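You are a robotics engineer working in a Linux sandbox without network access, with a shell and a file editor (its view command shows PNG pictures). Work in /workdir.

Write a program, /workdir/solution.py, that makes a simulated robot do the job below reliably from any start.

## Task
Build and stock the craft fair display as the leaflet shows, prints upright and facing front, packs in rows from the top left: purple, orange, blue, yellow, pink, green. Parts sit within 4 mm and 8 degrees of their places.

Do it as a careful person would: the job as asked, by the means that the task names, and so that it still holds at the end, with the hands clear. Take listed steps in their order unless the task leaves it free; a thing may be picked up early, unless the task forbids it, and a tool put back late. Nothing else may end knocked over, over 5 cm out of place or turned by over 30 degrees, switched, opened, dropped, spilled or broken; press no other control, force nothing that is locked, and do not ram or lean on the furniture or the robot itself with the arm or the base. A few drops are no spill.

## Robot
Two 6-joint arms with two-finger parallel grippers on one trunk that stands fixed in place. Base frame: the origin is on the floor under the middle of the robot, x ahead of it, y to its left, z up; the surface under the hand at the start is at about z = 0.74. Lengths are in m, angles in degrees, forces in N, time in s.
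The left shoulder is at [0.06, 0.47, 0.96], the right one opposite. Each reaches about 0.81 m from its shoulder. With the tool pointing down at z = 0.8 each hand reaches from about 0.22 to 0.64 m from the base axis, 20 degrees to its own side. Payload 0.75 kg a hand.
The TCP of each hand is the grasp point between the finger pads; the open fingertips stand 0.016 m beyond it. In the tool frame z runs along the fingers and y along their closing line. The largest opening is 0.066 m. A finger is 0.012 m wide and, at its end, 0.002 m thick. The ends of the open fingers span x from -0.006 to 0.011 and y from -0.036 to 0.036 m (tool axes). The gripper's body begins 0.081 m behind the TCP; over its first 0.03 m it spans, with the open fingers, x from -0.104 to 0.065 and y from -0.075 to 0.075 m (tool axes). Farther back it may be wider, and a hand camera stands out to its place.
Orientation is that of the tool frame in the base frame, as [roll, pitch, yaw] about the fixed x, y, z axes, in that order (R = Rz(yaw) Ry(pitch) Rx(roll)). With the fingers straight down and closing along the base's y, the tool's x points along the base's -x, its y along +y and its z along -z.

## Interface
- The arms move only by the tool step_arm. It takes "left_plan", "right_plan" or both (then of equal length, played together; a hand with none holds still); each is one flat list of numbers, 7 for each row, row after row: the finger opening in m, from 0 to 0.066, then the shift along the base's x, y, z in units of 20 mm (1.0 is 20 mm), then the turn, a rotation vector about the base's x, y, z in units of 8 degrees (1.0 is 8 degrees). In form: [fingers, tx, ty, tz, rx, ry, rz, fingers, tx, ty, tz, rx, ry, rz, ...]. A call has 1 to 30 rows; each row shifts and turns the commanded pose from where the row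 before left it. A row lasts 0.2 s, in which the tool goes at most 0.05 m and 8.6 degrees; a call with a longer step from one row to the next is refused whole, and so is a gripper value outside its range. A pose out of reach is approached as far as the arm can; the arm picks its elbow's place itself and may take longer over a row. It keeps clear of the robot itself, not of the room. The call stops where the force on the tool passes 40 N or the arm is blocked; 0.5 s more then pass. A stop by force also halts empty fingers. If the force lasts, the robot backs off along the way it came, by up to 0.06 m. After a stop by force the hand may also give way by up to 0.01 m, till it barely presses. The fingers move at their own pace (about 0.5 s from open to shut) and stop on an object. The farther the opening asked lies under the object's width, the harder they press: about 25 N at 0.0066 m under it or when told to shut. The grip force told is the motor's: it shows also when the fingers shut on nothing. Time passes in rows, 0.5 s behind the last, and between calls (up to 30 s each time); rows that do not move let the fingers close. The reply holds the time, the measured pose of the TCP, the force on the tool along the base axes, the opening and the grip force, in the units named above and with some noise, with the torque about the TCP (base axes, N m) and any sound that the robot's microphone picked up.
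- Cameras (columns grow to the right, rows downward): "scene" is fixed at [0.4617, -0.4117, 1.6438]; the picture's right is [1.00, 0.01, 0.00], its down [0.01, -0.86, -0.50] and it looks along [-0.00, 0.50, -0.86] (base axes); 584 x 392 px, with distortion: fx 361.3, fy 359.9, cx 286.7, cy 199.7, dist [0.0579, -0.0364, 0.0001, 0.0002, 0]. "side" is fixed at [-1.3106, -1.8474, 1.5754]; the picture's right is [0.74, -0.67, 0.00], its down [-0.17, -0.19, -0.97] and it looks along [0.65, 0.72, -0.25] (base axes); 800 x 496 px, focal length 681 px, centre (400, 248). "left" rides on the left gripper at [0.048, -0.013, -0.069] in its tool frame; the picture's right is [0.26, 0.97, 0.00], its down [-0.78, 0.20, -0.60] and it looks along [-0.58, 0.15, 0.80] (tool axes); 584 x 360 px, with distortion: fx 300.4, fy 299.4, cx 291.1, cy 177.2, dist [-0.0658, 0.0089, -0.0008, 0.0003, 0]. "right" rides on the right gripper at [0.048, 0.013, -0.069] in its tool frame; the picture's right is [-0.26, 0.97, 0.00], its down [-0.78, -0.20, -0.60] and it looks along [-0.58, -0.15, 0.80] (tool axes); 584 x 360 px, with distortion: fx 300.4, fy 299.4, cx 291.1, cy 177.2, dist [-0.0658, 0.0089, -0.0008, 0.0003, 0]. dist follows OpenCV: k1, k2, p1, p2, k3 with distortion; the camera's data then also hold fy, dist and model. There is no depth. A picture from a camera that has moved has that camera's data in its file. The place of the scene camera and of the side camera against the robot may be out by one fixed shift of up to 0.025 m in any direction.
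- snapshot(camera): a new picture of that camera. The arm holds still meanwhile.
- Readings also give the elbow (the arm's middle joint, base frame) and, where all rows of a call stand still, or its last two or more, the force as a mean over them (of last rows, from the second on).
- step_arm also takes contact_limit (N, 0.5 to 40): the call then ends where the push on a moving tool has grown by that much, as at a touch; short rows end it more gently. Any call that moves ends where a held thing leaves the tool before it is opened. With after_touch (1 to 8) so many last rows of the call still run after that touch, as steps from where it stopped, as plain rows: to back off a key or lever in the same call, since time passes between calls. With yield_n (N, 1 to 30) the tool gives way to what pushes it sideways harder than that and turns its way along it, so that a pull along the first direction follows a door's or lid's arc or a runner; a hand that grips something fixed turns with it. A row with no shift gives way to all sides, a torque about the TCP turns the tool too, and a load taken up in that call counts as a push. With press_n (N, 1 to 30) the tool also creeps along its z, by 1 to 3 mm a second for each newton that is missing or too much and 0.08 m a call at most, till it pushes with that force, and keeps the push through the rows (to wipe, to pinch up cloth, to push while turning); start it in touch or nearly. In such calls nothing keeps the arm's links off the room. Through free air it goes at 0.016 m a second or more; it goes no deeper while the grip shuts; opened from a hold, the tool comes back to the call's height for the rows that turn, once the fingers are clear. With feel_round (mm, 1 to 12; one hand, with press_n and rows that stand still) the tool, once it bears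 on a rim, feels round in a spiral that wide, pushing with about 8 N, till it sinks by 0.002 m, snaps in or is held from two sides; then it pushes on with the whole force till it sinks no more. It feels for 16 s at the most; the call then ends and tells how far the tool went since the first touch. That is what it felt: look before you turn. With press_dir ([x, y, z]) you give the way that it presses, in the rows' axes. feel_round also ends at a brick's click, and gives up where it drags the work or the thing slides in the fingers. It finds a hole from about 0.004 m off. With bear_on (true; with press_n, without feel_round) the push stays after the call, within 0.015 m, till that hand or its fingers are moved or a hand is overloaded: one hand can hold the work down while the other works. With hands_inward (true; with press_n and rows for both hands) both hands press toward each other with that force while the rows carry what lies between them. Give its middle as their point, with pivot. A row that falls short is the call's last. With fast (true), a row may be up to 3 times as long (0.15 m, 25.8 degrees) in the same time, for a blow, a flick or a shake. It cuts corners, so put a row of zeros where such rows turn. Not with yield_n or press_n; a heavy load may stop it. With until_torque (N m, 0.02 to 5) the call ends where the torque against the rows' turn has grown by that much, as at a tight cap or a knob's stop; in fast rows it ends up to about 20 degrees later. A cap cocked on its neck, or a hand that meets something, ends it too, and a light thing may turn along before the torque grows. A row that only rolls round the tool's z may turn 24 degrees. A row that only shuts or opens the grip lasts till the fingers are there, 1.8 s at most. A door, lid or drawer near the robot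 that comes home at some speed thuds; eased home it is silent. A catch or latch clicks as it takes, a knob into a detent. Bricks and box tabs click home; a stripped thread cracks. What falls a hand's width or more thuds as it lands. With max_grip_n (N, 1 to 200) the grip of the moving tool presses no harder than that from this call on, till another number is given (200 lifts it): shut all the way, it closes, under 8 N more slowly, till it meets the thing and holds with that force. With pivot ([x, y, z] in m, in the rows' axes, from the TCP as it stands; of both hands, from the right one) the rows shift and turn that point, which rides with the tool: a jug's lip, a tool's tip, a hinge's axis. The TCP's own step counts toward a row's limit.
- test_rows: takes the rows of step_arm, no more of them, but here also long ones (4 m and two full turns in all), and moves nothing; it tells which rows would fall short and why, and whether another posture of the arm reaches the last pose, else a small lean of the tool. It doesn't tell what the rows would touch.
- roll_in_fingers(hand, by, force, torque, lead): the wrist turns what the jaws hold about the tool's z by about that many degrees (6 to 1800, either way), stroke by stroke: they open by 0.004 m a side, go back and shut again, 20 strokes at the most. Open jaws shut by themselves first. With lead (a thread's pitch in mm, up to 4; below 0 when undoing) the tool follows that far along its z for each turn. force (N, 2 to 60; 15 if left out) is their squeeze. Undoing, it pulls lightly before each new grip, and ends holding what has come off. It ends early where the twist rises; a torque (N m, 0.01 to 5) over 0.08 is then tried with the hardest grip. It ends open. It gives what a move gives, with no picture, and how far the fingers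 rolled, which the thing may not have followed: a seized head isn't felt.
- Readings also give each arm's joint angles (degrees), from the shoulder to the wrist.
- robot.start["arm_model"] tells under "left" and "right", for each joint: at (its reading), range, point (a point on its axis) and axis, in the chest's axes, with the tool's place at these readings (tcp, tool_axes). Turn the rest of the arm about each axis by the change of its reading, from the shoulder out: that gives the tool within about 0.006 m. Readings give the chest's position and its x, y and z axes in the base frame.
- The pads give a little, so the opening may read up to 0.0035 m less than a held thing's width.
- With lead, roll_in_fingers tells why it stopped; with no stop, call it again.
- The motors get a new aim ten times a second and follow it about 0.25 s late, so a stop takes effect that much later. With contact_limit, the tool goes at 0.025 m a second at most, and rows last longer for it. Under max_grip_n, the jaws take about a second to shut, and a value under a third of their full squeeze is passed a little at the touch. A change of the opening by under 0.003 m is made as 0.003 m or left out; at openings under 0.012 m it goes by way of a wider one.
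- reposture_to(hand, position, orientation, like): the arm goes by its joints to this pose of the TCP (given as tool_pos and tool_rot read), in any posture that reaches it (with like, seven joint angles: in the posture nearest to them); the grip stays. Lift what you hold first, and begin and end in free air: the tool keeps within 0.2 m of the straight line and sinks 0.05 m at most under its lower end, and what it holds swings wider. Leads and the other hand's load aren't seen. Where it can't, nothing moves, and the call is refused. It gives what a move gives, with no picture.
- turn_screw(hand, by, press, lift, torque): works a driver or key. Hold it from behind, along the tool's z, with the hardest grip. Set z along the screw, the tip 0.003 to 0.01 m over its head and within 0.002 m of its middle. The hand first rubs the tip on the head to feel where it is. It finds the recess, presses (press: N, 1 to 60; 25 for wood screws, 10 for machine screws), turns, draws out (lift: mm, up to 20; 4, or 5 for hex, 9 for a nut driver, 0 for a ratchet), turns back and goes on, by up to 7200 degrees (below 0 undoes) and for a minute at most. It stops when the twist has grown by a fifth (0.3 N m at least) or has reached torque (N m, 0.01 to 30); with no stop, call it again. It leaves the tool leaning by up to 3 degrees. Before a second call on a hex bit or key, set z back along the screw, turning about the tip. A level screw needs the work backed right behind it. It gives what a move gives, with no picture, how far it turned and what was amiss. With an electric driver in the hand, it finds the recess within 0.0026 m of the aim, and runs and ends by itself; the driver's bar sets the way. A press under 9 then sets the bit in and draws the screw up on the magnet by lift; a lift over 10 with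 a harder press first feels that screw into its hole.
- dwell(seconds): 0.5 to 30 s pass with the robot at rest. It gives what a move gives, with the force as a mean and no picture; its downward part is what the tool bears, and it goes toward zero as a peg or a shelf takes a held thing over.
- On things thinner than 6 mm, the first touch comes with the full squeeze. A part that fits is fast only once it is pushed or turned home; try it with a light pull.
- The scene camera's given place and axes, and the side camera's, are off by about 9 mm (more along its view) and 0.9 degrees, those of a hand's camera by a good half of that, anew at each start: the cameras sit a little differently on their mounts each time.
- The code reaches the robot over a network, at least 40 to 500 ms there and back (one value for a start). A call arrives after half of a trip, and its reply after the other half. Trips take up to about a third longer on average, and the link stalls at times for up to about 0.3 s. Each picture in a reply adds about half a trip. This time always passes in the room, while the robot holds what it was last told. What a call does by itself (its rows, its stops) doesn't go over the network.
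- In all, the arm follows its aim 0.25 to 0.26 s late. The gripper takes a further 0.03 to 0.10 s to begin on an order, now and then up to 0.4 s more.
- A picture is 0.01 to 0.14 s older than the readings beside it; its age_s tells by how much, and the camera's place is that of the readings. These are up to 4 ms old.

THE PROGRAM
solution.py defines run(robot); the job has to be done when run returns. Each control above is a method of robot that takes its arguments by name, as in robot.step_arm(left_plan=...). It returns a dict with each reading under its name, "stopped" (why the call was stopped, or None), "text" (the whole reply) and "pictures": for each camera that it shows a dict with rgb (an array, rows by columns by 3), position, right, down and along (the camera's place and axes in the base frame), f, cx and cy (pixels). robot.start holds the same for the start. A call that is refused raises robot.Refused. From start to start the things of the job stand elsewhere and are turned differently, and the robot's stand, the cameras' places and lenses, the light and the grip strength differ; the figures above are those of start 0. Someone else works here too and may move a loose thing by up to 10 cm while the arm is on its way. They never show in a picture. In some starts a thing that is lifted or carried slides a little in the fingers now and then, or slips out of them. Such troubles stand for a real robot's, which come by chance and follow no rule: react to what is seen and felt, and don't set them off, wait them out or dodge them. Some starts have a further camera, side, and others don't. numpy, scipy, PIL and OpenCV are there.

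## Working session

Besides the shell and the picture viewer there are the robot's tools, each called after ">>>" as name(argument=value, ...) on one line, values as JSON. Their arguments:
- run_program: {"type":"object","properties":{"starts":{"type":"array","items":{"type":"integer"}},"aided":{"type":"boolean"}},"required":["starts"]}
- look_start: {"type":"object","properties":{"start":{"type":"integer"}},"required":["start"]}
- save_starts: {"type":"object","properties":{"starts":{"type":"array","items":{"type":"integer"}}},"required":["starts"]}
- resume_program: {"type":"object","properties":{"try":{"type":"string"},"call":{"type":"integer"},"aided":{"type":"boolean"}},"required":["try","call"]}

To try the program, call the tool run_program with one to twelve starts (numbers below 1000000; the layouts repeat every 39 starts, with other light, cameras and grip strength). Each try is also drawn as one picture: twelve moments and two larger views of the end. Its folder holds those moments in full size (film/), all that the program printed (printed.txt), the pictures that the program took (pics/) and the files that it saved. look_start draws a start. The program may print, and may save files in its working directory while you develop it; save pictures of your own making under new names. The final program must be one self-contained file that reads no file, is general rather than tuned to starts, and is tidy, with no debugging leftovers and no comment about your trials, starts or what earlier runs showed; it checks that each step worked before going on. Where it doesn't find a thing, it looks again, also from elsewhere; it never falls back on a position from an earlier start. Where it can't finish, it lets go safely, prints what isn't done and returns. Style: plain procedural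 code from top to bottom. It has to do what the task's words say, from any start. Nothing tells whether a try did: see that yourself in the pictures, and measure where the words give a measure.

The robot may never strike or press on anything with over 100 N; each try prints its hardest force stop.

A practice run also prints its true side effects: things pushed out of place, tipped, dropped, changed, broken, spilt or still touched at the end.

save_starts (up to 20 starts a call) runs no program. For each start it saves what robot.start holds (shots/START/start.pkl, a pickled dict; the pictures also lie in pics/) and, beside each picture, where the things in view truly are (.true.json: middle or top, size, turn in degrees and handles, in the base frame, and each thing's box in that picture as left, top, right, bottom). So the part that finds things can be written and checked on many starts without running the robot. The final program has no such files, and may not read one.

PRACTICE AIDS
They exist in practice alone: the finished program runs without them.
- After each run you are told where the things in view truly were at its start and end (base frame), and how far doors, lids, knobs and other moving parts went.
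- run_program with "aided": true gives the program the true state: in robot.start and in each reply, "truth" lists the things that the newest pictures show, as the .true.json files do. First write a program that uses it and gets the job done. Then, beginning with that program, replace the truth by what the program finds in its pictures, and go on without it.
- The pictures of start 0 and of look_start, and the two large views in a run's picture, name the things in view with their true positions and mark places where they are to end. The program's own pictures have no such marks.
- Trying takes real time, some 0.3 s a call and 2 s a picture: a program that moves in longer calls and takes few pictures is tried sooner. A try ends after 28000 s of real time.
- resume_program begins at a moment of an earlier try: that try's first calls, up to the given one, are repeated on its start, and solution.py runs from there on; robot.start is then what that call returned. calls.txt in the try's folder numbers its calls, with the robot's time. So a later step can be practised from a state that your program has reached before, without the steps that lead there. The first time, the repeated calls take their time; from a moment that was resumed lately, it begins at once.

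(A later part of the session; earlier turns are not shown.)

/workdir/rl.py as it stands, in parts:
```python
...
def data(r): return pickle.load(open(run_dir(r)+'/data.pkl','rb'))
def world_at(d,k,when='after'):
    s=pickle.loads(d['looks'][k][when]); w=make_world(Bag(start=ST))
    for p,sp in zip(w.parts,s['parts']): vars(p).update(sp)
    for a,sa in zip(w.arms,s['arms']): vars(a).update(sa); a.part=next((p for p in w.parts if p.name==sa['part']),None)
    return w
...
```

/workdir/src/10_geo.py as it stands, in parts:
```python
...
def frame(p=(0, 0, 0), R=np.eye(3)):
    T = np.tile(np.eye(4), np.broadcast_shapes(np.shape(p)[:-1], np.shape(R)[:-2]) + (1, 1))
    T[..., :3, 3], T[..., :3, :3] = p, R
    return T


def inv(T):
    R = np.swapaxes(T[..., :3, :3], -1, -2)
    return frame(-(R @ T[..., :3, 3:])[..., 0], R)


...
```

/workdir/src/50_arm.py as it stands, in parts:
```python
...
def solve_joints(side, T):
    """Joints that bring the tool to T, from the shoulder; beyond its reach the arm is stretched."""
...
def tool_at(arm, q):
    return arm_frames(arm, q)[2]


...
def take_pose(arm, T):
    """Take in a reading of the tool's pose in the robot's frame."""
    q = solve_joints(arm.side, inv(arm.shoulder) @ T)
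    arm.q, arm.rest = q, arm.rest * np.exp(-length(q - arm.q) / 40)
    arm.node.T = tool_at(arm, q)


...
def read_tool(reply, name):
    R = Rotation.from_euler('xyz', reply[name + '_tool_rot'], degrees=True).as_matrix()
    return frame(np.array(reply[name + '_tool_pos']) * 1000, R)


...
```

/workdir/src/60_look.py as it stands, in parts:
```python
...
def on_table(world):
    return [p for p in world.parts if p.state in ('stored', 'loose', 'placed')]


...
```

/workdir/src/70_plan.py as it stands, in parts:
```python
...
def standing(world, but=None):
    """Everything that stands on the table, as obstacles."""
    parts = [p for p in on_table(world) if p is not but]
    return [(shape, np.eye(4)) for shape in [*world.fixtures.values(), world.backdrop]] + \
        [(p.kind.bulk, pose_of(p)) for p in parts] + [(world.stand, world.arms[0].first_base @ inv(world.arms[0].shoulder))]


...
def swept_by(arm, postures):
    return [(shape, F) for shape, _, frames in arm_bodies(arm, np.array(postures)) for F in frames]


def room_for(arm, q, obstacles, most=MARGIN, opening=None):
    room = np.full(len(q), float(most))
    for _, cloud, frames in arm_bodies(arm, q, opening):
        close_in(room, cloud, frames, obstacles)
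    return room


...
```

View /workdir/v/m.png

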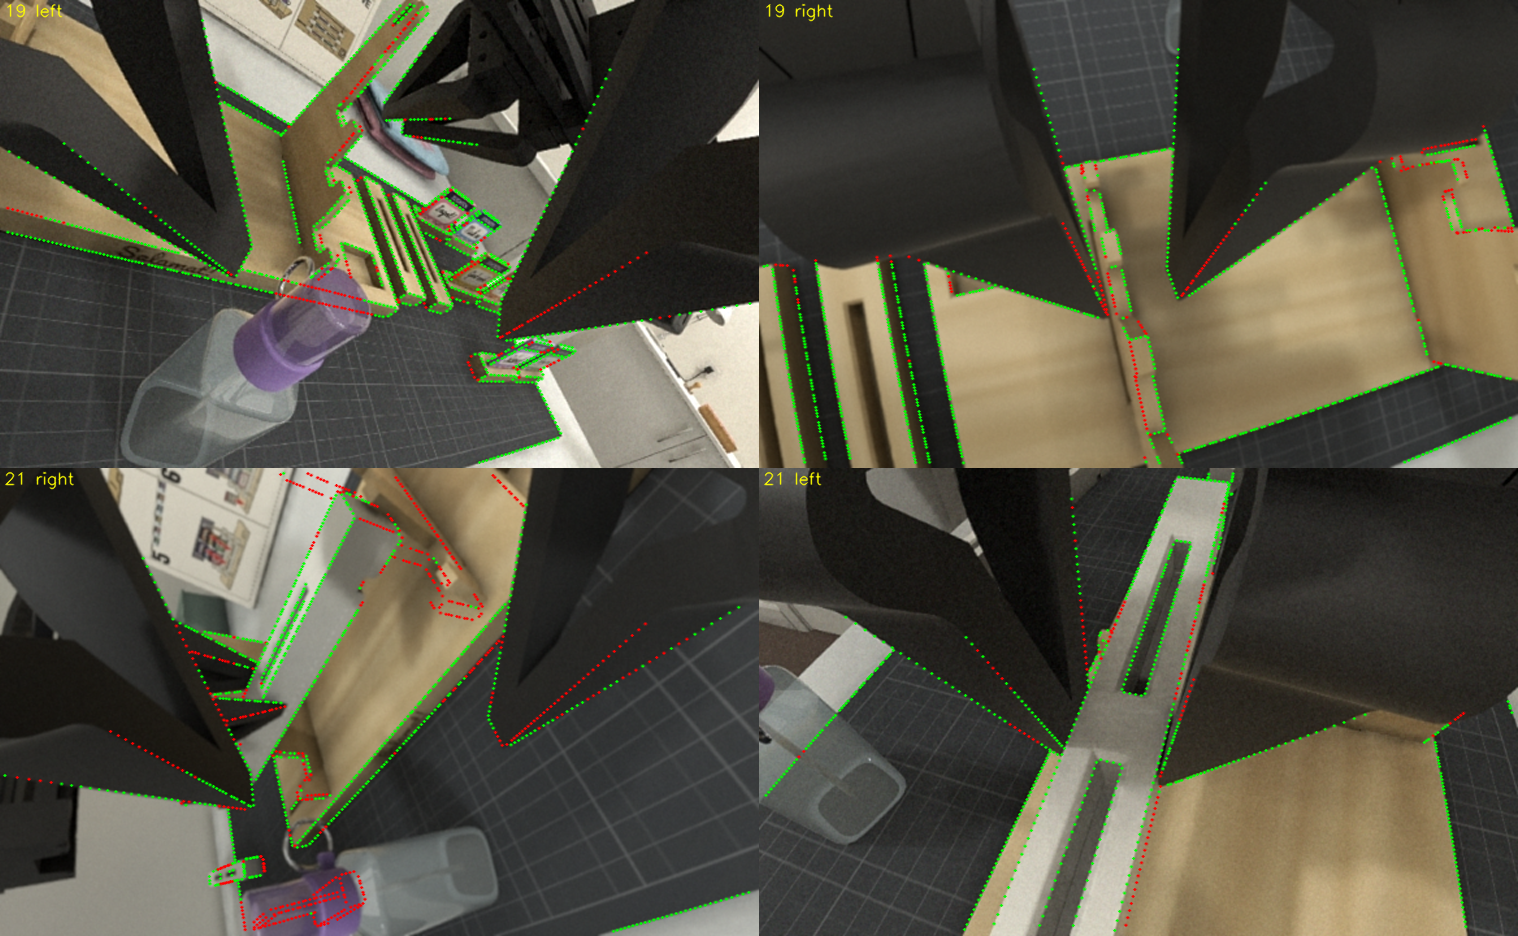

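```bash
cd /workdir && cat > rp.py <<'E'
# replay the rows of calls a..b in the model: python rp.py RUN look a b
exec(open('rl.py').read())
d=data(sys.argv[1]); k,a,b=map(int,sys.argv[2:5]); w=world_at(d,k)
if len(sys.argv)>5: exec(sys.argv[5])
prev=[c[2] for c in d['calls'][:a-1] if c[0]=='step_arm'][-1]
T={}
for arm in w.arms: take_pose(arm,read_tool(prev,arm.name)); T[arm.name]=read_tool(prev,arm.name); arm.width=prev[arm.name+'_width']*1000
names=[*w.fixtures,'backdrop']+[p.name for p in on_table(w)]+['stand']
for n in range(a,b+1):
    name,kw,rep,_=d['calls'][n-1]
    if name!='step_arm': continue
    rows={arm.name:np.reshape(kw[arm.name+'_plan'],(-1,7)) for arm in w.arms if arm.name+'_plan' in kw}
    for i in range(len(next(iter(rows.values())))):
        out=[]
        for arm in w.arms:
            if arm.name in rows:
                r=rows[arm.name][i]; F=T[arm.name]; T[arm.name]=frame(F[:3,3]+r[1:4]*20,Rotation.from_rotvec(r[4:]*8,degrees=True).as_matrix()@F[:3,:3]); arm.opening=int(round(r[0]*1000))
                arm.q=solve_joints(arm.side,inv(arm.shoulder)@T[arm.name])
        for arm in w.arms:
            obs=standing(w); rooms=[room_for(arm,arm.q[None],[o],60)[0] for o in obs]; j=np.argmin(rooms)
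            out+=[arm.name[0],tool_at(arm,arm.q)[:3,3].round(),arm.q.round(),'%.0f %s'%(rooms[j],names[j] if len(names)==len(obs) else j)]
        print(n,i,*out,'| arms %.0f'%room_for(w.arms[0],w.arms[0].q[None],swept_by(w.arms[1],[w.arms[1].q]),60)[0])
    for arm in w.arms: print('   read',arm.name,solve_joints(arm.side,inv(arm.shoulder)@read_tool(rep,arm.name))-arm.q)
E
python rp.py 014_start2 21 82 83 "p=[p for p in w.parts if p.name=='side 2'][0]"
```

```text
82 0 l [-115.  316.   66.] [ 17.  15. 122.  -1.  44. 104.] 34 base r [-19. -96. 134.] [  54.   43.   64.  -31.   58. -109.] 35 side 2 | arms 60
82 1 l [-114.  316.  102.] [ 17.  10. 120.  -1.  51. 105.] 51 tag r [ -13. -115.  147.] [  53.   40.   66.  -29.   59. -104.] 41 side 2 | arms 60
82 2 l [-118.  318.  138.] [ 17.   5. 118.  -1.  57. 105.] 60 table r [  -8. -134.  160.] [  51.   37.   67.  -28.   60. -100.] 39 side 2 | arms 60
82 3 l [-119.  318.  149.] [ 17.   4. 118.  -1.  59. 105.] 60 table r [  -4. -153.  172.] [ 49.  35.  69. -26.  61. -95.] 47 side 2 | arms 60
82 4 l [-108.  303.  141.] [ 19.   8. 114.  -1.  60. 106.] 60 table r [  -2. -172.  184.] [ 47.  32.  71. -25.  62. -90.] 58 side 2 | arms 60
82 5 l [-85. 271. 141.] [ 22.  13. 106.  -1.  63. 110.] 48 tag r [  -0. -192.  196.] [ 45.  30.  73. -23.  63. -86.] 60 table | arms 60
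82 6 l [-66. 236. 137.] [ 26.  19.  99.  -1.  65. 113.] 47 side 1 r [   0. -211.  207.] [ 43.  27.  75. -22.  64. -81.] 60 table | arms 60
82 7 l [-51. 199. 132.] [ 29.  24.  91.  -1.  67. 116.] 40 side 1 r [  -1. -230.  218.] [ 41.  24.  77. -20.  65. -77.] 60 table | arms 60
82 8 l [-41. 162. 124.] [ 33.  30.  84.  -1.  69. 119.] 35 side 1 r [  -3. -249.  229.] [ 39.  22.  79. -19.  65. -72.] 60 table | arms 60
82 9 l [-37. 123. 114.] [ 36.  35.  76.  -1.  71. 123.] 27 side 1 r [  -6. -268.  239.] [ 37.  19.  81. -17.  66. -67.] 60 table | arms 60
82 10 l [-37.  85. 102.] [ 39.  41.  69.  -1.  73. 126.] 13 side 1 r [ -10. -287.  249.] [ 35.  16.  83. -16.  67. -62.] 60 table | arms 60
82 11 l [-42.  48.  89.] [ 43.  46.  62.  -1.  74. 129.] 7 side 1 r [ -15. -305.  258.] [ 33.  14.  85. -14.  68. -58.] 60 table | arms 60
82 12 l [-53.  12.  74.] [ 46.  51.  54.  -1.  76. 132.] 6 side 2 r [ -21. -322.  267.] [ 31.  11.  86. -13.  69. -53.] 60 table | arms 60
82 13 l [-57.   2.  70.] [ 47.  53.  52.  -1.  77. 133.] 6 side 2 r [ -29. -339.  275.] [ 29.   8.  88. -12.  70. -48.] 60 table | arms 60
82 14 l [-57.   2.  70.] [ 47.  53.  52.  -1.  77. 133.] 6 side 2 r [ -37. -356.  283.] [ 27.   5.  90. -10.  71. -43.] 60 table | arms 60
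82 15 l [-57.   2.  70.] [ 47.  53.  52.  -1.  77. 133.] 6 side 2 r [ -46. -371.  290.] [ 25.   3.  92.  -9.  72. -39.] 60 table | arms 60
82 16 l [-57.   2.  70.] [ 47.  53.  52.  -1.  77. 133.] 6 side 2 r [ -56. -387.  297.] [ 23.  -0.  94.  -7.  73. -34.] 60 table | arms 60
82 17 l [-57.   2.  70.] [ 47.  53.  52.  -1.  77. 133.] 6 side 2 r [ -67. -401.  304.] [ 21.  -3.  96.  -6.  74. -29.] 60 table | arms 60
82 18 l [-57.   2.  70.] [ 47.  53.  52.  -1.  77. 133.] 6 side 2 r [ -79. -414.  310.] [ 19.  -6.  98.  -4.  75. -24.] 60 table | arms 60
82 19 l [-57.   2.  70.] [ 47.  53.  52.  -1.  77. 133.] 6 side 2 r [ -91. -427.  315.] [ 17.  -8. 100.  -3.  76. -19.] 60 table | arms 60
82 20 l [-57.   2.  70.] [ 47.  53.  52.  -1.  77. 133.] 6 side 2 r [-104. -439.  320.] [ 15. -11. 102.  -1.  77. -14.] 60 table | arms 60
82 21 l [-57.   2.  70.] [ 47.  53.  52.  -1.  77. 133.] 6 side 2 r [-117. -449.  324.] [ 13. -14. 104.  -0.  78.  -9.] 60 table | arms 60
82 22 l [-57.   2.  70.] [ 47.  53.  52.  -1.  77. 133.] 6 side 2 r [-131. -459.  328.] [ 11. -17. 106.   1.  79.  -4.] 60 table | arms 60
82 23 l [-57.   2.  70.] [ 47.  53.  52.  -1.  77. 133.] 6 side 2 r [-136. -462.  329.] [ 11. -18. 106.   2.  80.  -2.] 60 table | arms 60
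82 24 l [-57.   2.  70.] [ 47.  53.  52.  -1.  77. 133.] 6 side 2 r [-128. -443.  315.] [ 12. -15. 106.   5.  78.  -4.] 60 table | arms 60
82 25 l [-57.   2.  70.] [ 47.  53.  52.  -1.  77. 133.] 6 side 2 r [-122. -410.  300.] [ 14. -11. 106.  11.  76.  -7.] 60 table | arms 60
82 26 l [-57.   2.  70.] [ 47.  53.  52.  -1.  77. 133.] 6 side 2 r [-118. -377.  285.] [ 15.  -7. 106.  18.  74. -10.] 60 table | arms 60
82 27 l [-57.   2.  70.] [ 47.  53.  52.  -1.  77. 133.] 6 side 2 r [-116. -343.  270.] [ 17.  -3. 106.  25.  72. -14.] 60 table | arms 60
82 28 l [-57.   2.  70.] [ 47.  53.  52.  -1.  77. 133.] 6 side 2 r [-115. -308.  256.] [ 20.   1. 106.  32.  69. -17.] 60 table | arms 60
82 29 l [-57.   2.  70.] [ 47.  53.  52.  -1.  77. 133.] 6 side 2 r [-115. -274.  242.] [ 22.   5. 106.  39.  67. -21.] 60 table | arms 60
   read left [-1.91 -0.83 -0.36 -1.6   0.65 -0.28]
   read right [ 0.95 -0.61 -3.74 -3.47  3.98  5.71]
83 0 l [-57.   2.  70.] [ 47.  53.  52.  -1.  77. 133.] 6 side 2 r [-115. -240.  227.] [ 24.  10. 106.  48.  65. -24.] 60 table | arms 60
83 1 l [-57.   2.  70.] [ 47.  53.  52.  -1.  77. 133.] 6 side 2 r [-116. -207.  210.] [ 26.  14. 105.  56.  62. -28.] 60 table | arms 60
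83 2 l [-57.   2.  70.] [ 47.  53.  52.  -1.  77. 133.] 6 side 2 r [-117. -177.  191.] [ 29.  19. 105.  65.  60. -32.] 60 table | arms 60
83 3 l [-57.   2.  70.] [ 47.  53.  52.  -1.  77. 133.] 6 side 2 r [-117. -150.  169.] [ 31.  24. 105.  74.  58. -36.] 60 table | arms 60
83 4 l [-57.   2.  70.] [ 47.  53.  52.  -1.  77. 133.] 6 side 2 r [-117. -126.  144.] [ 34.  29. 105.  83.  55. -40.] 60 table | arms 60
83 5 l [-57.   2.  70.] [ 47.  53.  52.  -1.  77. 133.] 6 side 2 r [-118. -107.  114.] [ 36.  34. 104.  91.  53. -43.] 52 pack 1 | arms 50
83 6 l [-57.   2.  70.] [ 47.  53.  52.  -1.  77. 133.] 6 side 2 r [-121.  -93.   81.] [ 39.  39. 104. 100.  50. -47.] 30 base | arms 39
83 7 l [-57.   2.  70.] [ 47.  53.  52.  -1.  77. 133.] 6 side 2 r [-122.  -89.   70.] [ 40.  40. 104. 103.  49. -47.] 23 base | arms 39
83 8 l [-57.   2.  70.] [ 47.  53.  52.  -1.  77. 133.] 6 side 2 r [-122.  -89.   70.] [ 40.  40. 104. 103.  49. -47.] 23 base | arms 39
83 9 l [-57.   2.  70.] [ 47.  53.  52.  -1.  77. 133.] 6 side 2 r [-122.  -89.   70.] [ 40.  40. 104. 103.  49. -47.] 23 base | arms 39
   read left [-1.86 -0.8  -0.41 -1.59  0.54 -0.13]
   read right [ 0.07 -2.5  -1.04 -5.97 -0.89  8.15]
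```

```bash
cd /workdir && cat > st1.py <<'E'
import re,glob,sys,numpy as np
np.set_printoptions(precision=1,suppress=True,linewidth=200)
R=[]
for f in sorted(glob.glob(sys.argv[1])):
    for l in open(f):
        m=re.search(r'play n(\d+) (\w) (\d+) at \[(.*?)\] miss \[(.*?)\] dq \[(.*?)\]',l)
        if m and int(m[1])>4: R.append((f.split('/')[1],int(m[1]),m[2],int(m[3]),*[np.array(m[i].split(),float) for i in (4,5,6)]))
for lo,hi in [(1,3),(4,7),(8,14),(15,25),(26,99)]:
    v=np.array([np.linalg.norm(r[5]) for r in R if lo<=r[3]<=hi]); print(lo,hi,len(v),np.percentile(v,[50,80,95,100]))
for r in sorted(R,key=lambda r:-np.linalg.norm(r[5]))[:int(sys.argv[2])]: print(*r)
E
python st1.py 'runs/014_start[12]/log.txt' 16; grep -n "REFUTED\|SETBACK\|SOUND" runs/014_start1/log.txt | cut -c1-150
```

```text
1 3 145 [1.3 2.3 4.  6.9]
4 7 94 [ 1.6  2.5  4.8 23.6]
8 14 36 [2.2 3.4 5.3 6.5]
15 25 35 [ 1.9  3.6  5.9 18.9]
26 99 22 [ 2.2  3.5  7.3 16.2]
014_start2 87 l 6 [-64.7 -12.5  50.6] [-16.6 -14.3  -8.8] [ 1.9  0.5  0.8  0.8 -1.4  1. ]
014_start2 83 l 24 [-37.6  17.2  79.7] [10.4 13.9  7.5] [-1.5 -1.4  1.3 -0.8 -0.1  0.6]
014_start2 86 l 6 [-36.7  10.7  73.3] [11.4  9.   7.9] [-1.2 -0.9  0.1 -0.8  0.   0.4]
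014_start2 27 r 48 [ -49.5 -204.4   79.2] [14.2  0.4  7.7] [-1.3  0.4 -1.8 -1.1  0.8  0.7]
014_start2 88 l 6 [-53.6  -3.9  56.4] [-5.5 -5.6 -2. ] [ 0.6  0.5 -0.6  0.5  0.4 -0.7]
014_start1 348 r 40 [-133.7   33.3   89.9] [2.6 2.1 6.6] [ 0.1  0.2 -1.4 -0.7  0.7  0.4]
014_start2 29 r 3 [ -37.5 -206.6   61.1] [ 6.5 -1.4  1.7] [-0.7  0.3 -0.6 -0.8  0.2  0.6]
014_start1 213 r 3 [ 17.1 -37.4 144. ] [0.9 2.3 6.4] [ 0.1 -0.2 -0.3 -0.6 -0.1  0.7]
014_start1 243 l 4 [ -7.7  67.5 116.6] [ 1.9 -1.7  6.2] [ 0.1 -0.4 -0.2  0.4  0.1  0.6]
014_start2 117 r 14 [ -18.8 -538.1  241.4] [-5.5  2.4 -2.4] [-0.  -0.8  2.1  0.2 -0.6 -0.5]
014_start2 127 r 24 [-130.7 -464.5  347.6] [-2.1 -6.   0.6] [-0.6 -0.5  0.3 -0.6  0.4  0.8]
014_start1 328 l 6 [-125.8  -95.4  153.4] [-0.5 -4.   4.7] [ 0.3 -0.1 -0.7 -0.3 -0.1  1.1]
014_start2 115 r 12 [  -5.9 -112.   267.5] [ 2.5 -0.   5.5] [-0.1  0.1 -1.1 -0.1  0.2  0.5]
014_start1 147 l 2 [28.4 20.1 86.6] [ 0.3  0.9 -5.8] [ 0.   0.7 -0.2 -0.3 -0.  -0.1]
014_start1 42 l 2 [ 52.1  86.7 103.6] [3.1 1.7 4.6] [-0.2  0.1 -1.1 -0.2  0.7 -0. ]
014_start2 35 l 18 [-48.   -4.5 218.5] [-2.7 -1.2  4.9] [ 0.1 -0.6  0.   0.6  0.2 -0.2]
85: 122.8        REFUTED side 1 placed 0.27/44
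132: 182.4 SETBACK in pick_up the shelf 2 is not seen where it was
133: 182.4 SETBACK in do_job the shelf 2 is not seen where it was
139: 186.8        REFUTED shelf 2 loose 0.02/66
144: 192.3        REFUTED shelf 2 loose 0.04/51
324: 447.5        REFUTED pack 1 placed 0.21/28
504: 703.6        REFUTED pack 1 placed 0.32/28
```

```bash
cd /workdir && grep -v "   play" runs/014_start1/log.txt | cut -c1-200 | sed -n 8,400p | grep -v "side . placed\|look#" | sed 's/ \+/ /g' | cut -c1-190
```

```text
 27.6 TAKE_STOCK
 27.6 stock 10s [('pack 1', 'stored', 'purple'), ('pack 2', 'stored', 'green'), ('pack 3', 'stored', 'yellow'), ('pack 4', 'stored', 'orange'), ('pack 5', 'stored', 'pink'), ('pack 6', 'stor
 27.6 shelf 1 loose [ -5. 310. 0.2] [ 0.2 -0.2 178.1]
 27.6 shelf 2 loose [-60.1 312. 0.2] [-0.1 -0. 0. ]
 27.6 shelf 3 loose [-114.3 314.1 0.1] [-2. 0.2 2. ]
 27.6 spray loose [-151.2 -278.1 -0.8] [ 0.1 0.1 92.8]
 27.6 DO_JOB left side real 54
 27.6 PICK_UP side 1 right cost 15.5 w6 p[10 0 54] a[ 0.87 0. -0.5 ] c[0.5 0. 0.87] real 54
 48.0 side 1 stored 0.87/98 at [ 15.1 -205. 3. 0.1 -0.1 0. ] moved [ 0.2 0.1 -0. 0.1 -0.1 -0.1] sd [0.3 0.2 0.3 0.2 0.4 0.1]
 58.8 HAND_OVER w6 p[46 0 90] a[ 0. 0. -1.] c[-1. 0. -0.] at [-21. -47. 84. -18. -11. 31.] real 91
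 62.4 side 1 held 0.82/181 at [-22.4 -46.8 83.4 -18.7 -10.8 30.8] moved [ 0.6 0.3 0.5 -0.2 -0. -0.1] sd [0.2 0.1 0.3 0.1 0.3 0.1] slip [ 0.3 0. 1.2 -0.2 0.4 -0.1]
 74.0 PUT_IN left w6 p[45 0 89] a[ 0. 0. -1.] c[-1. 0. -0.] real 118
 78.7 side 1 held 0.81/210 at [-1.9 82.1 32.3 -0.3 0.1 -0.3] moved [-0.4 -1.2 -0.2 -0.8 -0.1 -0. ] sd [0.3 0.1 0.4 0.1 0.3 0.1] slip [-0.7 -0.2 -1.1 0.6 0.1 -0. ]
 85.8 side 1 held 0.92/152 at [-0.5 85.1 8.1 -0.8 2.6 0.2] moved [-4.1 -1.3 2.8 -0.7 2.9 0. ] sd [0.4 0.2 0.8 0.1 0.4 0.1] slip [-1. -0.1 -1. 1.2 2.9 -0.1]
 88.8 side 1 held 0.90/202 at [-1.6 84.5 37. -0.8 3.1 -0.1] moved [-0.5 -0.1 0.5 -0.1 0.4 -0.1] sd [0.3 0.1 0.5 0.1 0.3 0.1] slip [-1.1 -0. -0.8 1.2 3.3 -0.1]
 98.7 side 1 held 0.89/149 at [ 0.6 84.9 5.3 1. 0.3 -0.1] moved [-0.6 1.6 0.7 1.2 0.4 -0. ] sd [0.4 0.2 0.8 0.1 0.4 0.1] slip [-1. -0.1 -1. 0. 3.5 0. ]
 104.3 DO_JOB right side real 185
 104.3 PICK_UP side 2 right cost 3.6 w6 p[10 0 66] a[ 0.5 0. -0.87] c[0.87 0. 0.5 ] real 185
 110.5 side 2 stored 0.97/70 at [ 15. -253. 2.9 0.1 0.1 0. ] moved [ 0.1 0. -0. 0.1 0. 0.1] sd [0.4 0.2 0.3 0.2 0.4 0.1]
 118.5 PUT_IN right w6 p[11 0 65] a[ 0.5 0. -0.86] c[0.86 0. 0.5 ] real 205
 122.8 side 2 held 0.91/239 at [ -1.2 -83.6 31.7 0.1 0. -0.1] moved [ 0.8 0.2 -0.3 -0.2 -0. -0.2] sd [0.1 0.1 0.2 0.1 0.2 0.1] slip [ 1.5 0. -0.4 -0.2 -0.1 0.1]
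 130.0 side 2 held 0.90/164 at [ -0.2 -84.8 2.6 0.2 0.1 0. ] moved [-0.9 0.3 -0.3 0.1 0.3 0.2] sd [0.2 0.1 0.3 0.2 0.2 0.1] slip [ 1.5 0. -0.3 -0.1 -0.2 -0.1]
 135.8 DO_JOB bottom shelf real 249
 135.8 PICK_UP shelf 1 left cost 4.6 w20 p[ 0 0 15] a[ 0. -0. -1.] c[ 0. 1. -0.] real 250
 143.0 shelf 1 loose 0.99/179 at [ -5.4 309.6 0.8 1.3 0.6 178. ] moved [ 0.4 0.4 0.6 0.6 -1. -0.1] sd [0.6 0.4 0.6 0.3 1.7 0.1]
 150.4 PUT_IN left w20 p[ 0 0 14] a[ 0. -0. -1.] c[ 0. 1. -0.] real 270
 163.1 shelf 1 held 0.83/320 at [ -45.8 -0.2 52.1 2.1 0. -179.7] moved [ 0.2 -0.4 -1.1 -0.3 0.9 -0.1] sd [0.2 0.1 0.1 0.4 0.1 0. ] slip [-0.6 0. 0.9 1. -0.2 0.1]
 170.8 shelf 1 held 0.96/279 at [ -48.1 0.2 20.7 -0.3 0.1 -179.6] moved [ 0.4 -0.2 -0. -0.2 -0.2 0. ] sd [0.2 0.1 0.2 0.2 0.1 0.1] slip [-0.6 0. 0.9 0.9 -0.4 0.1]
 175.6 shelf 1 placed 0.99/308 at [-48. 0.1 20.7 0.1 -0.3 0.4] moved [ 0.2 -0.2 -0. 0. -0.5 0. ] sd [0.1 0.3 0.1 0.1 0.2 0.1]
 175.6 DO_JOB middle shelf real 327
 175.6 PICK_UP shelf 2 left cost 6.0 w20 p[ 0 0 15] a[ 0. -0.26 -0.97] c[ 0. -0.97 0.26] real 327
 182.4 shelf 2 loose 0.60/132 at [-65.9 314.7 -9.7 -0.4 -6.5 0.1] moved [-5.9 2.7 -9.9 -0.4 -6.4 0.1] sd [1.4 0.7 1.9 0.9 2.6 0.3]
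 182.4 SETBACK in pick_up the shelf 2 is not seen where it was
 182.4 SETBACK in do_job the shelf 2 is not seen where it was
 182.4 GET_CLEAR real 337
 182.4 TAKE_STOCK
 186.8 REFUTED shelf 2 loose 0.02/66
 192.3 REFUTED shelf 2 loose 0.04/51
 192.3 stock 9s []
 192.3 shelf 2 loose [ 16.3 295.4 0.3] [-0.1 0.2 7.7]
 192.3 shelf 3 loose [-115.9 313.7 0.3] [2.2 0.1 2. ]
 192.3 spray loose [-151.9 -277.4 -0.8] [-0.4 0.7 91.6]
 192.3 DO_JOB middle shelf real 362
 192.3 PICK_UP shelf 2 left cost 5.7 w20 p[ 0 0 15] a[ 0. -0.26 -0.97] c[ 0. 0.97 -0.26] real 363
 205.0 shelf 2 loose 1.00/101 at [ 16.4 296.1 0.8 0.3 -0.9 7.7] moved [ 0.2 0.7 0.5 0.1 -0.8 -0. ] sd [0.7 0.6 0.7 0.3 1.7 0.1]
 212.9 PUT_IN left w20 p[ 0 0 14] a[ 0. -0.26 -0.97] c[ 0. 0.97 -0.26] real 391
 218.4 shelf 2 held 0.92/241 at [-10.6 -2.8 72.8 -0.8 0.6 -0.7] moved [-0.5 -1. -0.8 -0.3 0.8 0.1] sd [0.2 0.1 0.2 0.2 0.1 0.1] slip [-0.1 -0. 0.3 0.6 -0.1 -0.2]
 227.2 shelf 2 held 0.91/244 at [-9.6 -0.9 45.2 -0.1 -0.2 -0. ] moved [ 0.1 -0.4 0.4 -0.1 0.1 -0. ] sd [0.2 0. 0.2 0.2 0.1 0.1] slip [-0.2 -0. 0.4 0.6 -0.2 -0.1]
 232.3 shelf 2 placed 0.97/265 at [-9.7 -0.7 45.2 -0.1 0.2 -0. ] moved [-0.1 0.2 -0.1 0. 0.4 0. ] sd [0.1 0.3 0.3 0.2 0.3 0.1]
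 232.3 DO_JOB top shelf real 439
 232.3 PICK_UP shelf 3 left cost 7.5 w20 p[ 0 12 15] a[ 0. -0.26 -0.97] c[ 0. -0.97 0.26] real 440
 243.0 shelf 3 loose 0.98/126 at [-116. 314.1 -0.1 -0.3 2.4 2. ] moved [-0.1 0.3 -0.4 -0.3 0.1 0. ] sd [0.7 0.3 0.8 0.5 1.7 0.1]
 253.0 PUT_IN left w20 p[ 0 13 16] a[ 0. -0.26 -0.97] c[ 0. -0.97 0.26] real 467
 265.2 shelf 3 held 0.96/373 at [28.9 -0.1 99.8 -0.1 -1.7 0.2] moved [ 0.1 -0.2 0.9 0.1 -1.2 -0. ] sd [0.1 0. 0.1 0.2 0.1 0.1] slip [ 0.1 -0.1 0.5 1.3 -0.1 0.3]
 274.2 shelf 3 held 0.92/336 at [27.9 0.4 69.2 -0.1 0.1 0.2] moved [-0.4 0.1 0.1 0.2 0.3 -0.1] sd [0.1 0. 0.1 0.2 0.1 0.1] slip [ 0. -0. 0.6 1.1 -0.3 0.3]
 279.9 shelf 3 placed 0.84/350 at [27.9 0.7 69.2 -0.1 -0.1 0.1] moved [-0. 0.3 0. -0. -0.1 -0.1] sd [0.1 0.2 0.1 0.1 0.3 0.1]
 279.9 DO_JOB sign real 529
 279.9 PICK_UP sign left cost 3.5 w4 p[ 0 0 40] a[ 0. -0.71 -0.71] c[ 0. -0.71 0.71] real 529
 286.4 sign stored 0.92/25 at [ 84.9 310. 1.8 0.2 0. -0.1] moved [-0.2 -0.2 -0. -0.1 0.1 -0.1] sd [0.5 0.4 0.3 0.8 0.5 0.1]
 294.5 PUT_IN left w4 p[ 0 0 40] a[ 0. -0.71 -0.71] c[ 0. -0.71 0.71] real 552
 298.7 sign held 0.91/201 at [ 61.3 -0.3 184.4 -0.4 -0.3 0.1] moved [ 0.2 0. 0.3 -0.2 0.1 0.1] sd [0.3 0.1 0.3 0.1 0.1 0.2] slip [-0. -0.2 -0.7 0. 0.3 -0.1]
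 309.1 sign held 0.89/174 at [ 59.7 -0.6 128.5 -0.3 -0.1 -0.2] moved [-0.2 -0.2 -0.2 -0. -0.1 -0.1] sd [0.4 0.1 0.3 0.1 0.2 0.2] slip [-0.5 -0.2 -0.8 0.1 0.3 0.1]
 315.2 sign placed 0.93/293 at [ 59.5 -0.6 128.2 -0. -0.2 -0.1] moved [-0.2 0. -0.2 0.3 -0.1 0.1] sd [0.1 0.2 0.2 0.1 0.1 0.1]
 315.2 DO_JOB purple pack real 594
 315.2 PICK_UP pack 1 right cost 13.5 w4 p[ 0 0 53] a[ 0. 0.5 -0.87] c[0. 0.87 0.5 ] real 595
 321.4 pack 1 stored 0.88/42 at [-114.8 -315.1 1.8 -0.4 3.1 -0.1] moved [ 0.4 0. -0. -0.2 2.8 -0. ] sd [0.6 0.6 0.3 0.6 0.5 0.3]
 330.3 HAND_OVER w60 p[ 0 0 30] a[ 0.97 0. -0.26] c[0.26 0. 0.97] at [-64. -66. 152. 1. -3. -13.] real 613
 342.3 pack 1 held 0.87/144 at [-65.5 -64.9 152.4 1.3 -3.1 -12.9] moved [-0.4 0. 0.1 0.4 0.1 0.4] sd [0.2 0.1 0.2 0.1 0.2 0.2] slip [ 0. 0.2 -0.7 0.1 0.4 -0.3]
 352.6 PUT_IN left w60 p[-1 0 31] a[ 0.97 0. -0.26] c[0.26 0. 0.97] real 645
 356.2 pack 1 held 0.89/210 at [ 27.5 40.2 108.4 -0.1 -0.8 -0.2] moved [-0.8 -0.3 -0.1 -0.1 -0.6 -0.2] sd [0. 0.1 0.1 0.2 0.1 0.1] slip [-0.5 0. 0.3 -0.3 0.8 -0.1]
 356.2 shelf 3 placed 0.90/230 at [27.9 0.6 69. -0.2 -0.1 0. ] moved [ 0. -0.1 -0.2 -0.1 0. -0.1] sd [0.1 0.3 0.2 0.3 0.3 0.1]
 364.1 pack 1 held 0.82/136 at [28.7 40. 76.7 -0. 0.3 0.4] moved [-0.2 -0.1 -0.1 0.1 0.3 0.3] sd [0.1 0.1 0.2 0.3 0.4 0.1] slip [-0.7 -0. 0.3 -0.1 0.6 -0.1]
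 364.1 shelf 3 placed 0.87/230 at [28.1 1.7 69.1 -0.1 -0.6 0.1] moved [ 0.2 1.2 0.1 0.1 -0.5 0.1] sd [0.1 0.6 0.2 0.2 0.3 0.1]
 369.7 pack 1 placed 0.90/121 at [28.3 39.9 77.3 -0.1 0.3 0.5] moved [-0.4 -0.1 0.6 -0.1 0. 0.1] sd [0.4 0.2 0.1 0.2 0.5 0.3]
 369.7 shelf 3 placed 0.81/282 at [27.9 0.6 69.2 -0.1 0.2 -0. ] moved [-0.2 -1.1 0.1 0. 0.8 -0.1] sd [0.1 0.2 0.1 0.1 0.3 0.1]
 369.7 DO_JOB orange pack real 685
 369.7 PICK_UP pack 4 right cost 9.6 w60 p[ 0 0 54] a[ 0.87 0. -0.5 ] c[0.5 0. 0.87] real 685
 384.3 pack 4 stored 0.95/62 at [ -19.7 -393. 2. 0.1 -0.9 0.1] moved [ 0.4 -0. -0. -0.2 -1.1 0.1] sd [0.5 0.3 0.3 0.4 0.5 0.4]
 392.2 PUT_IN right w60 p[ 0 0 52] a[ 0.86 0. -0.5 ] c[0.5 0. 0.86] real 715
 407.0 pack 4 held 0.95/154 at [ 29.4 -37.5 110.5 0.5 0.4 0.4] moved [ 1.2 0.6 0.1 0.4 0.3 -0.2] sd [0.1 0.1 0.2 0.3 0.1 0.2] slip [ 2.5 0.1 1.1 -0. -0.1 0.4]
 407.0 shelf 3 placed 0.88/198 at [28. 0.3 69.1 0. -0.1 0.1] moved [ 0.1 -0.4 -0. 0.1 -0.4 0.1] sd [0.1 0.4 0.2 0.2 0.3 0.1]
 416.8 pack 4 held 0.97/90 at [ 29.1 -38.4 76.4 0.7 -0.6 0.2] moved [-0.1 0.7 -0.7 0.5 -0.5 0.3] sd [0.2 0.1 0.2 0.3 0.4 0.2] slip [2.4 0.1 1.3 0.4 0.5 0.7]
 416.8 shelf 3 placed 0.86/184 at [27.4 0.2 69.2 0.1 -0.2 -0. ] moved [-0.6 -0.1 0. 0.1 -0.1 -0.1] sd [0.1 0.3 0.2 0.2 0.3 0.1]
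 422.0 pack 4 placed 0.93/99 at [ 29.1 -38.4 77. 0.2 -1.6 0.2] moved [ 0. 0.1 0.6 -0.5 -1. 0. ] sd [0.4 0.3 0.3 0.4 0.5 0.3]
 422.0 shelf 3 placed 0.97/202 at [27.4 0.5 69.3 0. -0.7 -0. ] moved [-0. 0.3 0.1 -0.1 -0.4 -0. ] sd [0.2 0.3 0.2 0.2 0.4 0.2]
 422.0 DO_JOB blue pack real 782
 422.0 PICK_UP pack 6 right cost 11.8 w4 p[ 0 -10 42] a[ 0. 0.26 -0.97] c[0. 0.97 0.26] real 782
 435.1 pack 6 stored 0.96/50 at [ 74.7 -393. 1.7 -0. 0.5 -0.3] moved [-0.2 0.1 -0. -0.7 0.5 -0.2] sd [0.4 0.5 0.3 0.7 0.4 0.2]
 442.8 HAND_OVER w4 p[ 0 21 53] a[ 0. -0.87 -0.5 ] c[ 0. -0.5 0.87] at [-64. -65. 152. 2. -3. -13.] real 815
 447.5 REFUTED pack 1 placed 0.21/28
 447.5 pack 6 held 0.89/135 at [-64.1 -66.2 153.8 1.8 -3.7 -13.3] moved [-0.4 -0.5 0.3 -0.5 0. -0.1] sd [0.1 0.1 0.4 0.1 0.5 0.1] slip [-0.3 0. 0.6 0. -0.7 0. ]
 458.2 PUT_IN left w4 p[ 0 20 51] a[ 0. -0.87 -0.49] c[ 0. -0.49 0.87] real 849
 468.4 pack 6 held 0.94/159 at [-10.9 39.8 84.3 0.6 0.4 -0.3] moved [-0.1 1. 0.9 0.8 0.2 -0.1] sd [0.2 0.1 0.2 0.1 0.2 0.3] slip [ 2.7 -0.3 -2.6 -0.2 -1.2 -0.1]
 468.4 shelf 2 placed 0.80/162 at [-9.4 -0.6 45. -0.1 -0.2 -0.1] moved [ 0.2 0.1 -0.1 -0. -0.5 -0.1] sd [0.3 0.3 0.1 0.2 0.6 0.2]
 477.8 pack 6 held 0.90/114 at [-8.6 39.3 53.1 0.3 0.3 -0.1] moved [-0.1 0.4 -0.4 0.4 0.2 -0.4] sd [0.2 0.1 0.2 0.2 0.3 0.3] slip [ 2.3 -0.2 -2.3 -0.4 -1.4 -0.1]
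 477.8 shelf 2 placed 0.86/140 at [-9.1 -0.7 44.9 -0.2 -0.2 -0.3] moved [ 0.3 -0.1 -0.1 -0.1 0.1 -0.2] sd [0.2 0.4 0.1 0.2 0.5 0.2]
 483.0 pack 6 placed 0.91/109 at [-9. 39. 53. 0.3 0.1 -0. ] moved [-0.5 -0.3 -0.1 -0.1 -0.2 0. ] sd [0.3 0.3 0.1 0.3 0.3 0.2]
 483.0 shelf 2 placed 0.81/174 at [-9.4 -1.1 45. 0. -0.4 -0. ] moved [-0.2 -0.3 0.2 0.2 -0.3 0.3] sd [0.2 0.2 0.1 0.1 0.6 0.1]
 483.0 DO_JOB yellow pack real 913
 483.0 PICK_UP pack 3 right cost 5.0 w4 p[ 0 -21 53] a[ 0. 0.87 -0.5 ] c[0. 0.5 0.87] real 913
 491.6 pack 3 stored 0.80/56 at [ -19.9 -314.9 1.7 -0. -0. 0. ] moved [-0. -0. -0. 0.1 0.2 0. ] sd [0.3 0.6 0.3 0.5 0.3 0.2]
 499.6 PUT_IN right w4 p[ 0 -21 53] a[ 0. 0.87 -0.5 ] c[0. 0.5 0.87] real 938
 504.2 pack 3 held 0.93/156 at [-10.1 -41. 85.4 0.1 -0.8 -0. ] moved [ 0.2 -0.3 -0.1 -0.2 -0.6 0.1] sd [0.2 0.1 0.1 0.1 0.2 0.2] slip [-0.1 0.2 -0.3 -0.2 -0.4 -0.5]
 504.2 shelf 2 placed 1.00/132 at [-9.2 -0.6 44.8 -0.1 -1. 0. ] moved [ 0.1 0.4 -0.2 -0.1 -0.6 0. ] sd [0.2 0.5 0.3 0.3 0.5 0.2]
 513.3 pack 3 held 0.96/113 at [ -8.6 -39.5 53.1 0.2 -0.2 -0. ] moved [-0.9 0.5 0.2 0. 0.3 0.2] sd [0.2 0.1 0.2 0.2 0.3 0.3] slip [-0.1 0.2 -0.3 0.1 -0.4 -0.3]
 513.3 shelf 2 placed 0.92/154 at [-9.1 0. 44.5 -0.2 -1. -0.1] moved [ 0.1 0.7 -0.3 -0.1 -0. -0.1] sd [0.2 0.3 0.3 0.2 0.4 0.1]
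 519.0 pack 3 placed 0.85/104 at [ -8.3 -39.2 53.5 0. -1.4 -0.1] moved [ 0.4 0.3 0.5 -0.2 -1.2 -0.1] sd [0.3 0.3 0.2 0.4 0.3 0.2]
 519.0 shelf 2 placed 0.92/170 at [-9.1 0.3 44.6 -0.2 -1.1 -0.1] moved [-0. 0.2 0.1 -0. -0. 0. ] sd [0.2 0.2 0.3 0.3 0.4 0.1]
 519.0 DO_JOB pink pack real 990
 519.0 PICK_UP pack 5 right cost 11.6 w4 p[ 0 -10 42] a[ 0. 0.5 -0.87] c[0. 0.87 0.5 ] real 990
 524.1 pack 5 stored 0.94/33 at [ 75.4 -315. 1.8 -0.4 2.9 0.1] moved [ 0.4 -0. -0. 0. 3. 0.1] sd [0.5 0.6 0.3 1.3 0.5 0.3]
 533.5 HAND_OVER w4 p[ 0 21 53] a[ 0. -0.87 -0.5 ] c[ 0. -0.5 0.87] at [-66. -38. 144. -3. -9. -10.] real 1012
 542.2 pack 5 held 0.89/131 at [-66.6 -38.1 143.1 -2.9 -9.5 -10.6] moved [-0.6 -0.5 -0.9 0.3 -0. -0.1] sd [0.5 0.1 0.7 0.2 1. 0.2] slip [-0.8 -0.1 -0.7 -0.1 0.1 0.1]
 553.6 PUT_IN left w4 p[ 0 20 52] a[ 0. -0.87 -0.5 ] c[ 0. -0.5 0.87] real 1054
 559.4 pack 5 held 0.95/164 at [-48.1 41.1 61.5 0.6 0.3 -0.2] moved [-0.1 0.7 1.4 0.3 0.3 -0.2] sd [0.2 0.1 0.2 0.1 0.2 0.2] slip [ 1.6 -0.3 -2. -0.2 -0.4 0. ]
 559.4 shelf 1 placed 0.96/173 at [-47.9 -0.5 20.7 0.1 -0. 0.3] moved [ 0.2 -0.2 -0.5 0.2 0.3 -0.1] sd [0.2 0.4 0.1 0.1 0.4 0.2]
 567.3 pack 5 held 0.93/127 at [-48.7 38.3 27.9 -0. 0.3 0.2] moved [-0.4 -0.1 -1.3 0.4 0.1 0.2] sd [0.2 0.1 0.2 0.2 0.3 0.3] slip [ 0.8 -0.1 -1.4 -0.2 -0.8 -0.1]
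 567.3 shelf 1 placed 0.94/144 at [-47.8 -0.8 20.7 0. -0.1 0.3] moved [ 0.1 -0.3 0.1 -0. -0.1 -0. ] sd [0.2 0.3 0.1 0.1 0.5 0.2]
 572.6 pack 5 placed 0.94/122 at [-48.9 38.1 29. 0.2 0.7 0.2] moved [-0.2 -0.3 1.1 0.2 0.4 0. ] sd [0.3 0.2 0.1 0.2 0.3 0.2]
 572.6 shelf 1 placed 0.91/184 at [-47.8 -1.1 20.8 0.1 -0.1 0.3] moved [-0. -0.3 0. 0. 0. -0. ] sd [0.2 0.2 0.1 0.1 0.5 0.1]
 572.6 DO_JOB green pack real 1106
 572.6 PICK_UP pack 2 right cost 5.0 w4 p[ 0 -21 53] a[ 0. 0.87 -0.5 ] c[0. 0.5 0.87] real 1107
 581.3 pack 2 stored 0.89/55 at [-114.8 -392.8 2. 0.1 -0.6 0.1] moved [ 0.2 0.1 0. -0. -0.5 -0.1] sd [0.3 0.6 0.3 0.6 0.3 0.2]
 589.0 PUT_IN right w4 p[ 0 -21 54] a[ 0. 0.87 -0.5 ] c[0. 0.5 0.87] real 1134
 593.8 pack 2 held 0.90/164 at [-48. -42.4 63. 0.2 -0.6 0.1] moved [-0.2 -0.5 -0.4 0. -0.4 0. ] sd [0.2 0.1 0.2 0.1 0.2 0.2] slip [-1.2 0.3 -0.5 -0.1 -0. -0.3]
 593.8 shelf 1 placed 0.81/131 at [-47.6 -1. 20.9 -0. -0.4 0.2] moved [ 0.2 0.1 0.1 -0.1 -0.3 -0.1] sd [0.2 0.5 0.3 0.3 0.6 0.2]
 601.8 pack 2 held 0.95/116 at [-47.8 -39.7 28.7 -0.3 0.2 0.2] moved [-0.4 0.1 -0.5 -0.3 0.2 0.2] sd [0.2 0.1 0.2 0.2 0.3 0.3] slip [-1.3 0.3 -0.7 0.1 -0.3 -0.2]
 601.8 shelf 1 placed 0.84/129 at [-47.6 -0.6 20.3 -0.5 -0.3 -0.4] moved [ 0.1 0.4 -0.6 -0.5 0.1 -0.6] sd [0.2 0.3 0.3 0.3 0.6 0.1]
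 607.4 pack 2 placed 0.89/111 at [-47.6 -39.4 29.2 -0.1 -0.9 0.1] moved [ 0.3 0.3 0.5 0.2 -1.1 -0.1] sd [0.3 0.3 0.2 0.3 0.3 0.2]
 607.4 shelf 1 placed 0.91/141 at [-47.7 -0.2 20.5 -0.4 -0.3 -0.4] moved [-0.1 0.4 0.2 0.1 0. 0.1] sd [0.2 0.2 0.3 0.2 0.6 0.1]
 607.4 DO_JOB tester spray real 1183
 607.4 PICK_UP spray right cost 3.6 w34 p[ 0 0 50] a[-0.71 0. -0.71] c[-0.71 0. 0.71] real 1184
 619.0 spray loose 0.84/135 at [-150.4 -280.1 -1.2 -1.4 0.7 92.1] moved [-2.8 -1.5 -0.4 -1.1 1.8 0.6] sd [0.6 0.2 0.4 0.2 0.5 0.3]
 626.6 PUT_IN right w34 p[-2 0 49] a[-0.7 0. -0.71] c[-0.71 0. 0.7 ] real 1212
 635.0 spray held 0.66/220 at [ -42.6 -142. 32.2 -0.2 -0.9 -89.1] moved [-0.2 0.1 0.3 0.2 -1. 0.6] sd [0.1 0.1 0.1 0.2 0.1 0.2] slip [-0.3 -0. -1.4 0.2 -0.8 -0.5]
 642.9 spray held 0.74/181 at [ -42.4 -140.8 3.2 0.4 0.6 -90.3] moved [-1.1 -0.3 -0.2 -0.2 0.3 0.1] sd [0.1 0.1 0.1 0.2 0.2 0.2] slip [-0.1 -0.1 -1.2 0.3 -0.4 -0.3]
 648.9 spray placed 0.75/188 at [ -42.3 -140.4 3.2 0.4 0.9 -91.5] moved [-0.4 0.1 0. -0.1 0.2 -1.3] sd [0.4 0.2 0.2 0.2 0.3 0.3]
 648.9 DO_JOB price tag real 1269
 648.9 PICK_UP tag left cost 2.6 w3 p[ 0 0 40] a[ 0. -0.26 -0.97] c[ 0. 0.97 -0.26] real 1269
 655.8 tag stored 0.71/51 at [-130.3 130.1 2. 0.2 0.2 -0. ] moved [ 0. -0. 0. 0.3 -0.1 -0.1] sd [0.3 0.5 0.3 0.6 0.3 0.3]
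 664.3 PUT_IN left w3 p[ 0 -1 40] a[ 0. -0.26 -0.97] c[ 0. 0.97 -0.26] real 1294
 674.9 tag held 0.87/119 at [-48. 140.1 31.4 -0.6 0.2 -0.4] moved [-0. -1.4 -0.1 -0.4 0.3 -0.1] sd [0.2 0.1 0.3 0.1 0.3 0.3] slip [ 0.2 -0.1 0.4 0.1 -0.3 -0. ]
 682.3 tag held 0.83/59 at [-48. 140.3 1.8 0.4 0.2 -0.8] moved [-0.4 0.1 0.3 0.5 0.4 -0.4] sd [0.3 0.2 0.4 0.3 0.6 0.5] slip [ 0.2 -0.2 0.6 0.5 0.1 0.2]
 688.1 tag placed 0.92/83 at [-47.9 140.2 1.7 0.2 0.1 -0.5] moved [ 0.2 -0.2 -0.1 -0.1 -0.1 0.3] sd [0.3 0.5 0.3 0.6 0.3 0.2]
 688.1 GET_CLEAR real 1355
 688.1 TAKE_STOCK
 703.6 REFUTED pack 1 placed 0.32/28
 707.4 stock 5s []
 707.4 GET_CLEAR real 1395
 715.0 left errors [-0.46 -0.03 0.58 -0.03 -0.06 -0.02 0.08 -0.59 0.11 -1.16 0.76 2.9 0. 0.06 0.1 0.33 0.15 0. ] mount [-2.51 0.94 -0.43 -0.28 -0.39 -0.7 ] board [494.93 58.53 752.13
 715.0 right errors [-0.33 0.01 0.73 0.12 -0.11 -0.02 -0.15 -0.07 -0.15 1.49 -0.79 -2.81 0. 0.02 0. 0.25 0.08 0. ] mount [-1.21 -2.47 -1.95 0.39 -0.05 0.13] board [495.41 59.93 747.7
```

```bash
cd /workdir && python rp.py 014_start2 10 26 27 | awk '{print}' | sed 's/l \[[^r]*r \[/r [/' | cut -c1-120 | awk 'NR%3==1 || /read/'; python - <<'E'
exec(open('/workdir/rl.py').read())
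d=data('014_start2')
for n in (25,26,27): print(d['calls'][n-1][2]['text'] if n>25 else '', '\n')
E
```

```text
26 0 r [-205. -531.  259.] [-51. -20. 147.  62.  88.  59.] 60 table | arms 60
26 3 r [-223. -516.  220.] [-42. -16. 144.  48.  84.  51.] 60 table | arms 60
26 6 r [-241. -515.  188.] [-33. -12. 141.  35.  81.  44.] 60 table | arms 60
26 9 r [-253. -526.  163.] [-25.  -9. 138.  23.  78.  37.] 60 table | arms 60
26 12 r [-254. -542.  145.] [-17.  -5. 135.  10.  75.  31.] 43 stand | arms 60
26 15 r [-243. -560.  133.] [ -9.  -2. 133.  -2.  73.  24.] 33 stand | arms 60
26 18 r [-219. -572.  126.] [ -2.   2. 130. -13.  70.  18.] 60 table | arms 60
26 21 r [-185. -575.  124.] [  6.   5. 128. -25.  68.  11.] 60 table | arms 60
26 24 r [-144. -565.  125.] [ 13.   8. 126. -36.  65.   5.] 60 table | arms 60
26 27 r [-102. -538.  128.] [ 21.  12. 123. -47.  63.  -1.] 60 table | arms 60
   read left [ 0.07 -0.31 -0.39 -0.13  0.23 -0.07]
   read right [ 0.01 -0.41  0.27  1.23  0.98 -1.79]
27 1 r [ -52. -477.  135.] [ 30.  16. 120. -62.  59.  -9.] 52 pack 2 | arms 60
27 4 r [ -26. -414.  139.] [ 38.  19. 118. -73.  57. -16.] 48 pack 4 | arms 60
27 7 r [ -15. -338.  142.] [ 45.  22. 115. -84.  54. -22.] 43 pack 1 | arms 60
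27 10 r [ -23. -256.  142.] [ 52.  26. 113. -95.  52. -28.] 44 side 2 | arms 60
27 13 r [ -43. -192.  141.] [  58.   28.  111. -104.   50.  -33.] 53 side 2 | arms 60
27 16 r [ -49. -202.   81.] [  58.   35.  111. -103.   50.  -33.] 17 side 2 | arms 60
   read left [ 0.1  -0.4  -0.38 -0.18  0.18 -0.07]
   read right [-0.17  0.03  0.1   0.74 -0.25 -1.79]
 

clock: 93.9
left_tool_pos: [0.3844, 0.5163, 1.0419]
left_tool_rot: [-167.2, -14.0, 168.8]
left_ft_force: [0.6, 0.4, -1.3]
left_moment: [-0.03, -0.06, 0.03]
left_width: 0.0659
left_grasp_force: 0.0
left_joint angles: [-12.0, 5.6, 0.0, 88.6, 6.5, 103.6, -21.1]
left_elbow: [0.146, 0.488, 1.2531]
right_tool_pos: [0.4192, -0.455, 0.884]
right_tool_rot: [-144.2, -29.7, -123.3]
right_ft_force: [-5.3, -2.5, 1.2]
right_moment: [-0.09, 0.04, -0.17]
right_width: 0.0659
right_grasp_force: 0.0
right_joint angles: [25.6, 13.5, 0.0, 121.8, -53.5, 61.9, -7.1]
right_elbow: [0.175, -0.415, 1.2379]
right joints allow a turn about the tool's z of: [180.0, -160.0]
chest position: [0.0001, -0.0001, 0.9601]
chest axes: [[1.0, 0.0, 0.0], [0.0, 1.0, 0.0], [0.0, 0.0, 1.0]] 

clock: 98.7
left_tool_pos: [0.3844, 0.5163, 1.0423]
left_tool_rot: [-167.3, -13.9, 168.8]
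left_ft_force: [0.8, 0.3, 0.5]
left_mean force: [1.26, 0.27, -0.64]
left_moment: [-0.02, -0.04, 0.01]
left_width: 0.0659
left_grasp_force: 0.0
left_joint angles: [-12.0, 5.5, 0.0, 88.5, 6.5, 103.6, -21.1]
left_elbow: [0.146, 0.488, 1.2531]
right_tool_pos: [0.4463, -0.138, 0.8327]
right_tool_rot: [-175.3, -63.5, -3.8]
right_ft_force: [-1.8, -4.3, 3.5]
right_mean force: [-2.47, -3.49, 2.98]
right_moment: [-0.02, -0.02, 0.04]
right_width: 0.0659
right_grasp_force: 0.0
right_joint angles: [57.6, 35.2, 0.0, 111.2, -102.8, 49.8, -34.8]
right_elbow: [0.178, -0.283, 1.171]
right joints allow a turn about the tool's z of: [210.0, -140.0]
chest position: [0.0001, -0.0001, 0.9601]
chest axes: [[1.0, 0.0, 0.0], [0.0, 1.0, 0.0], [0.0, 0.0, 1.0]] 
```

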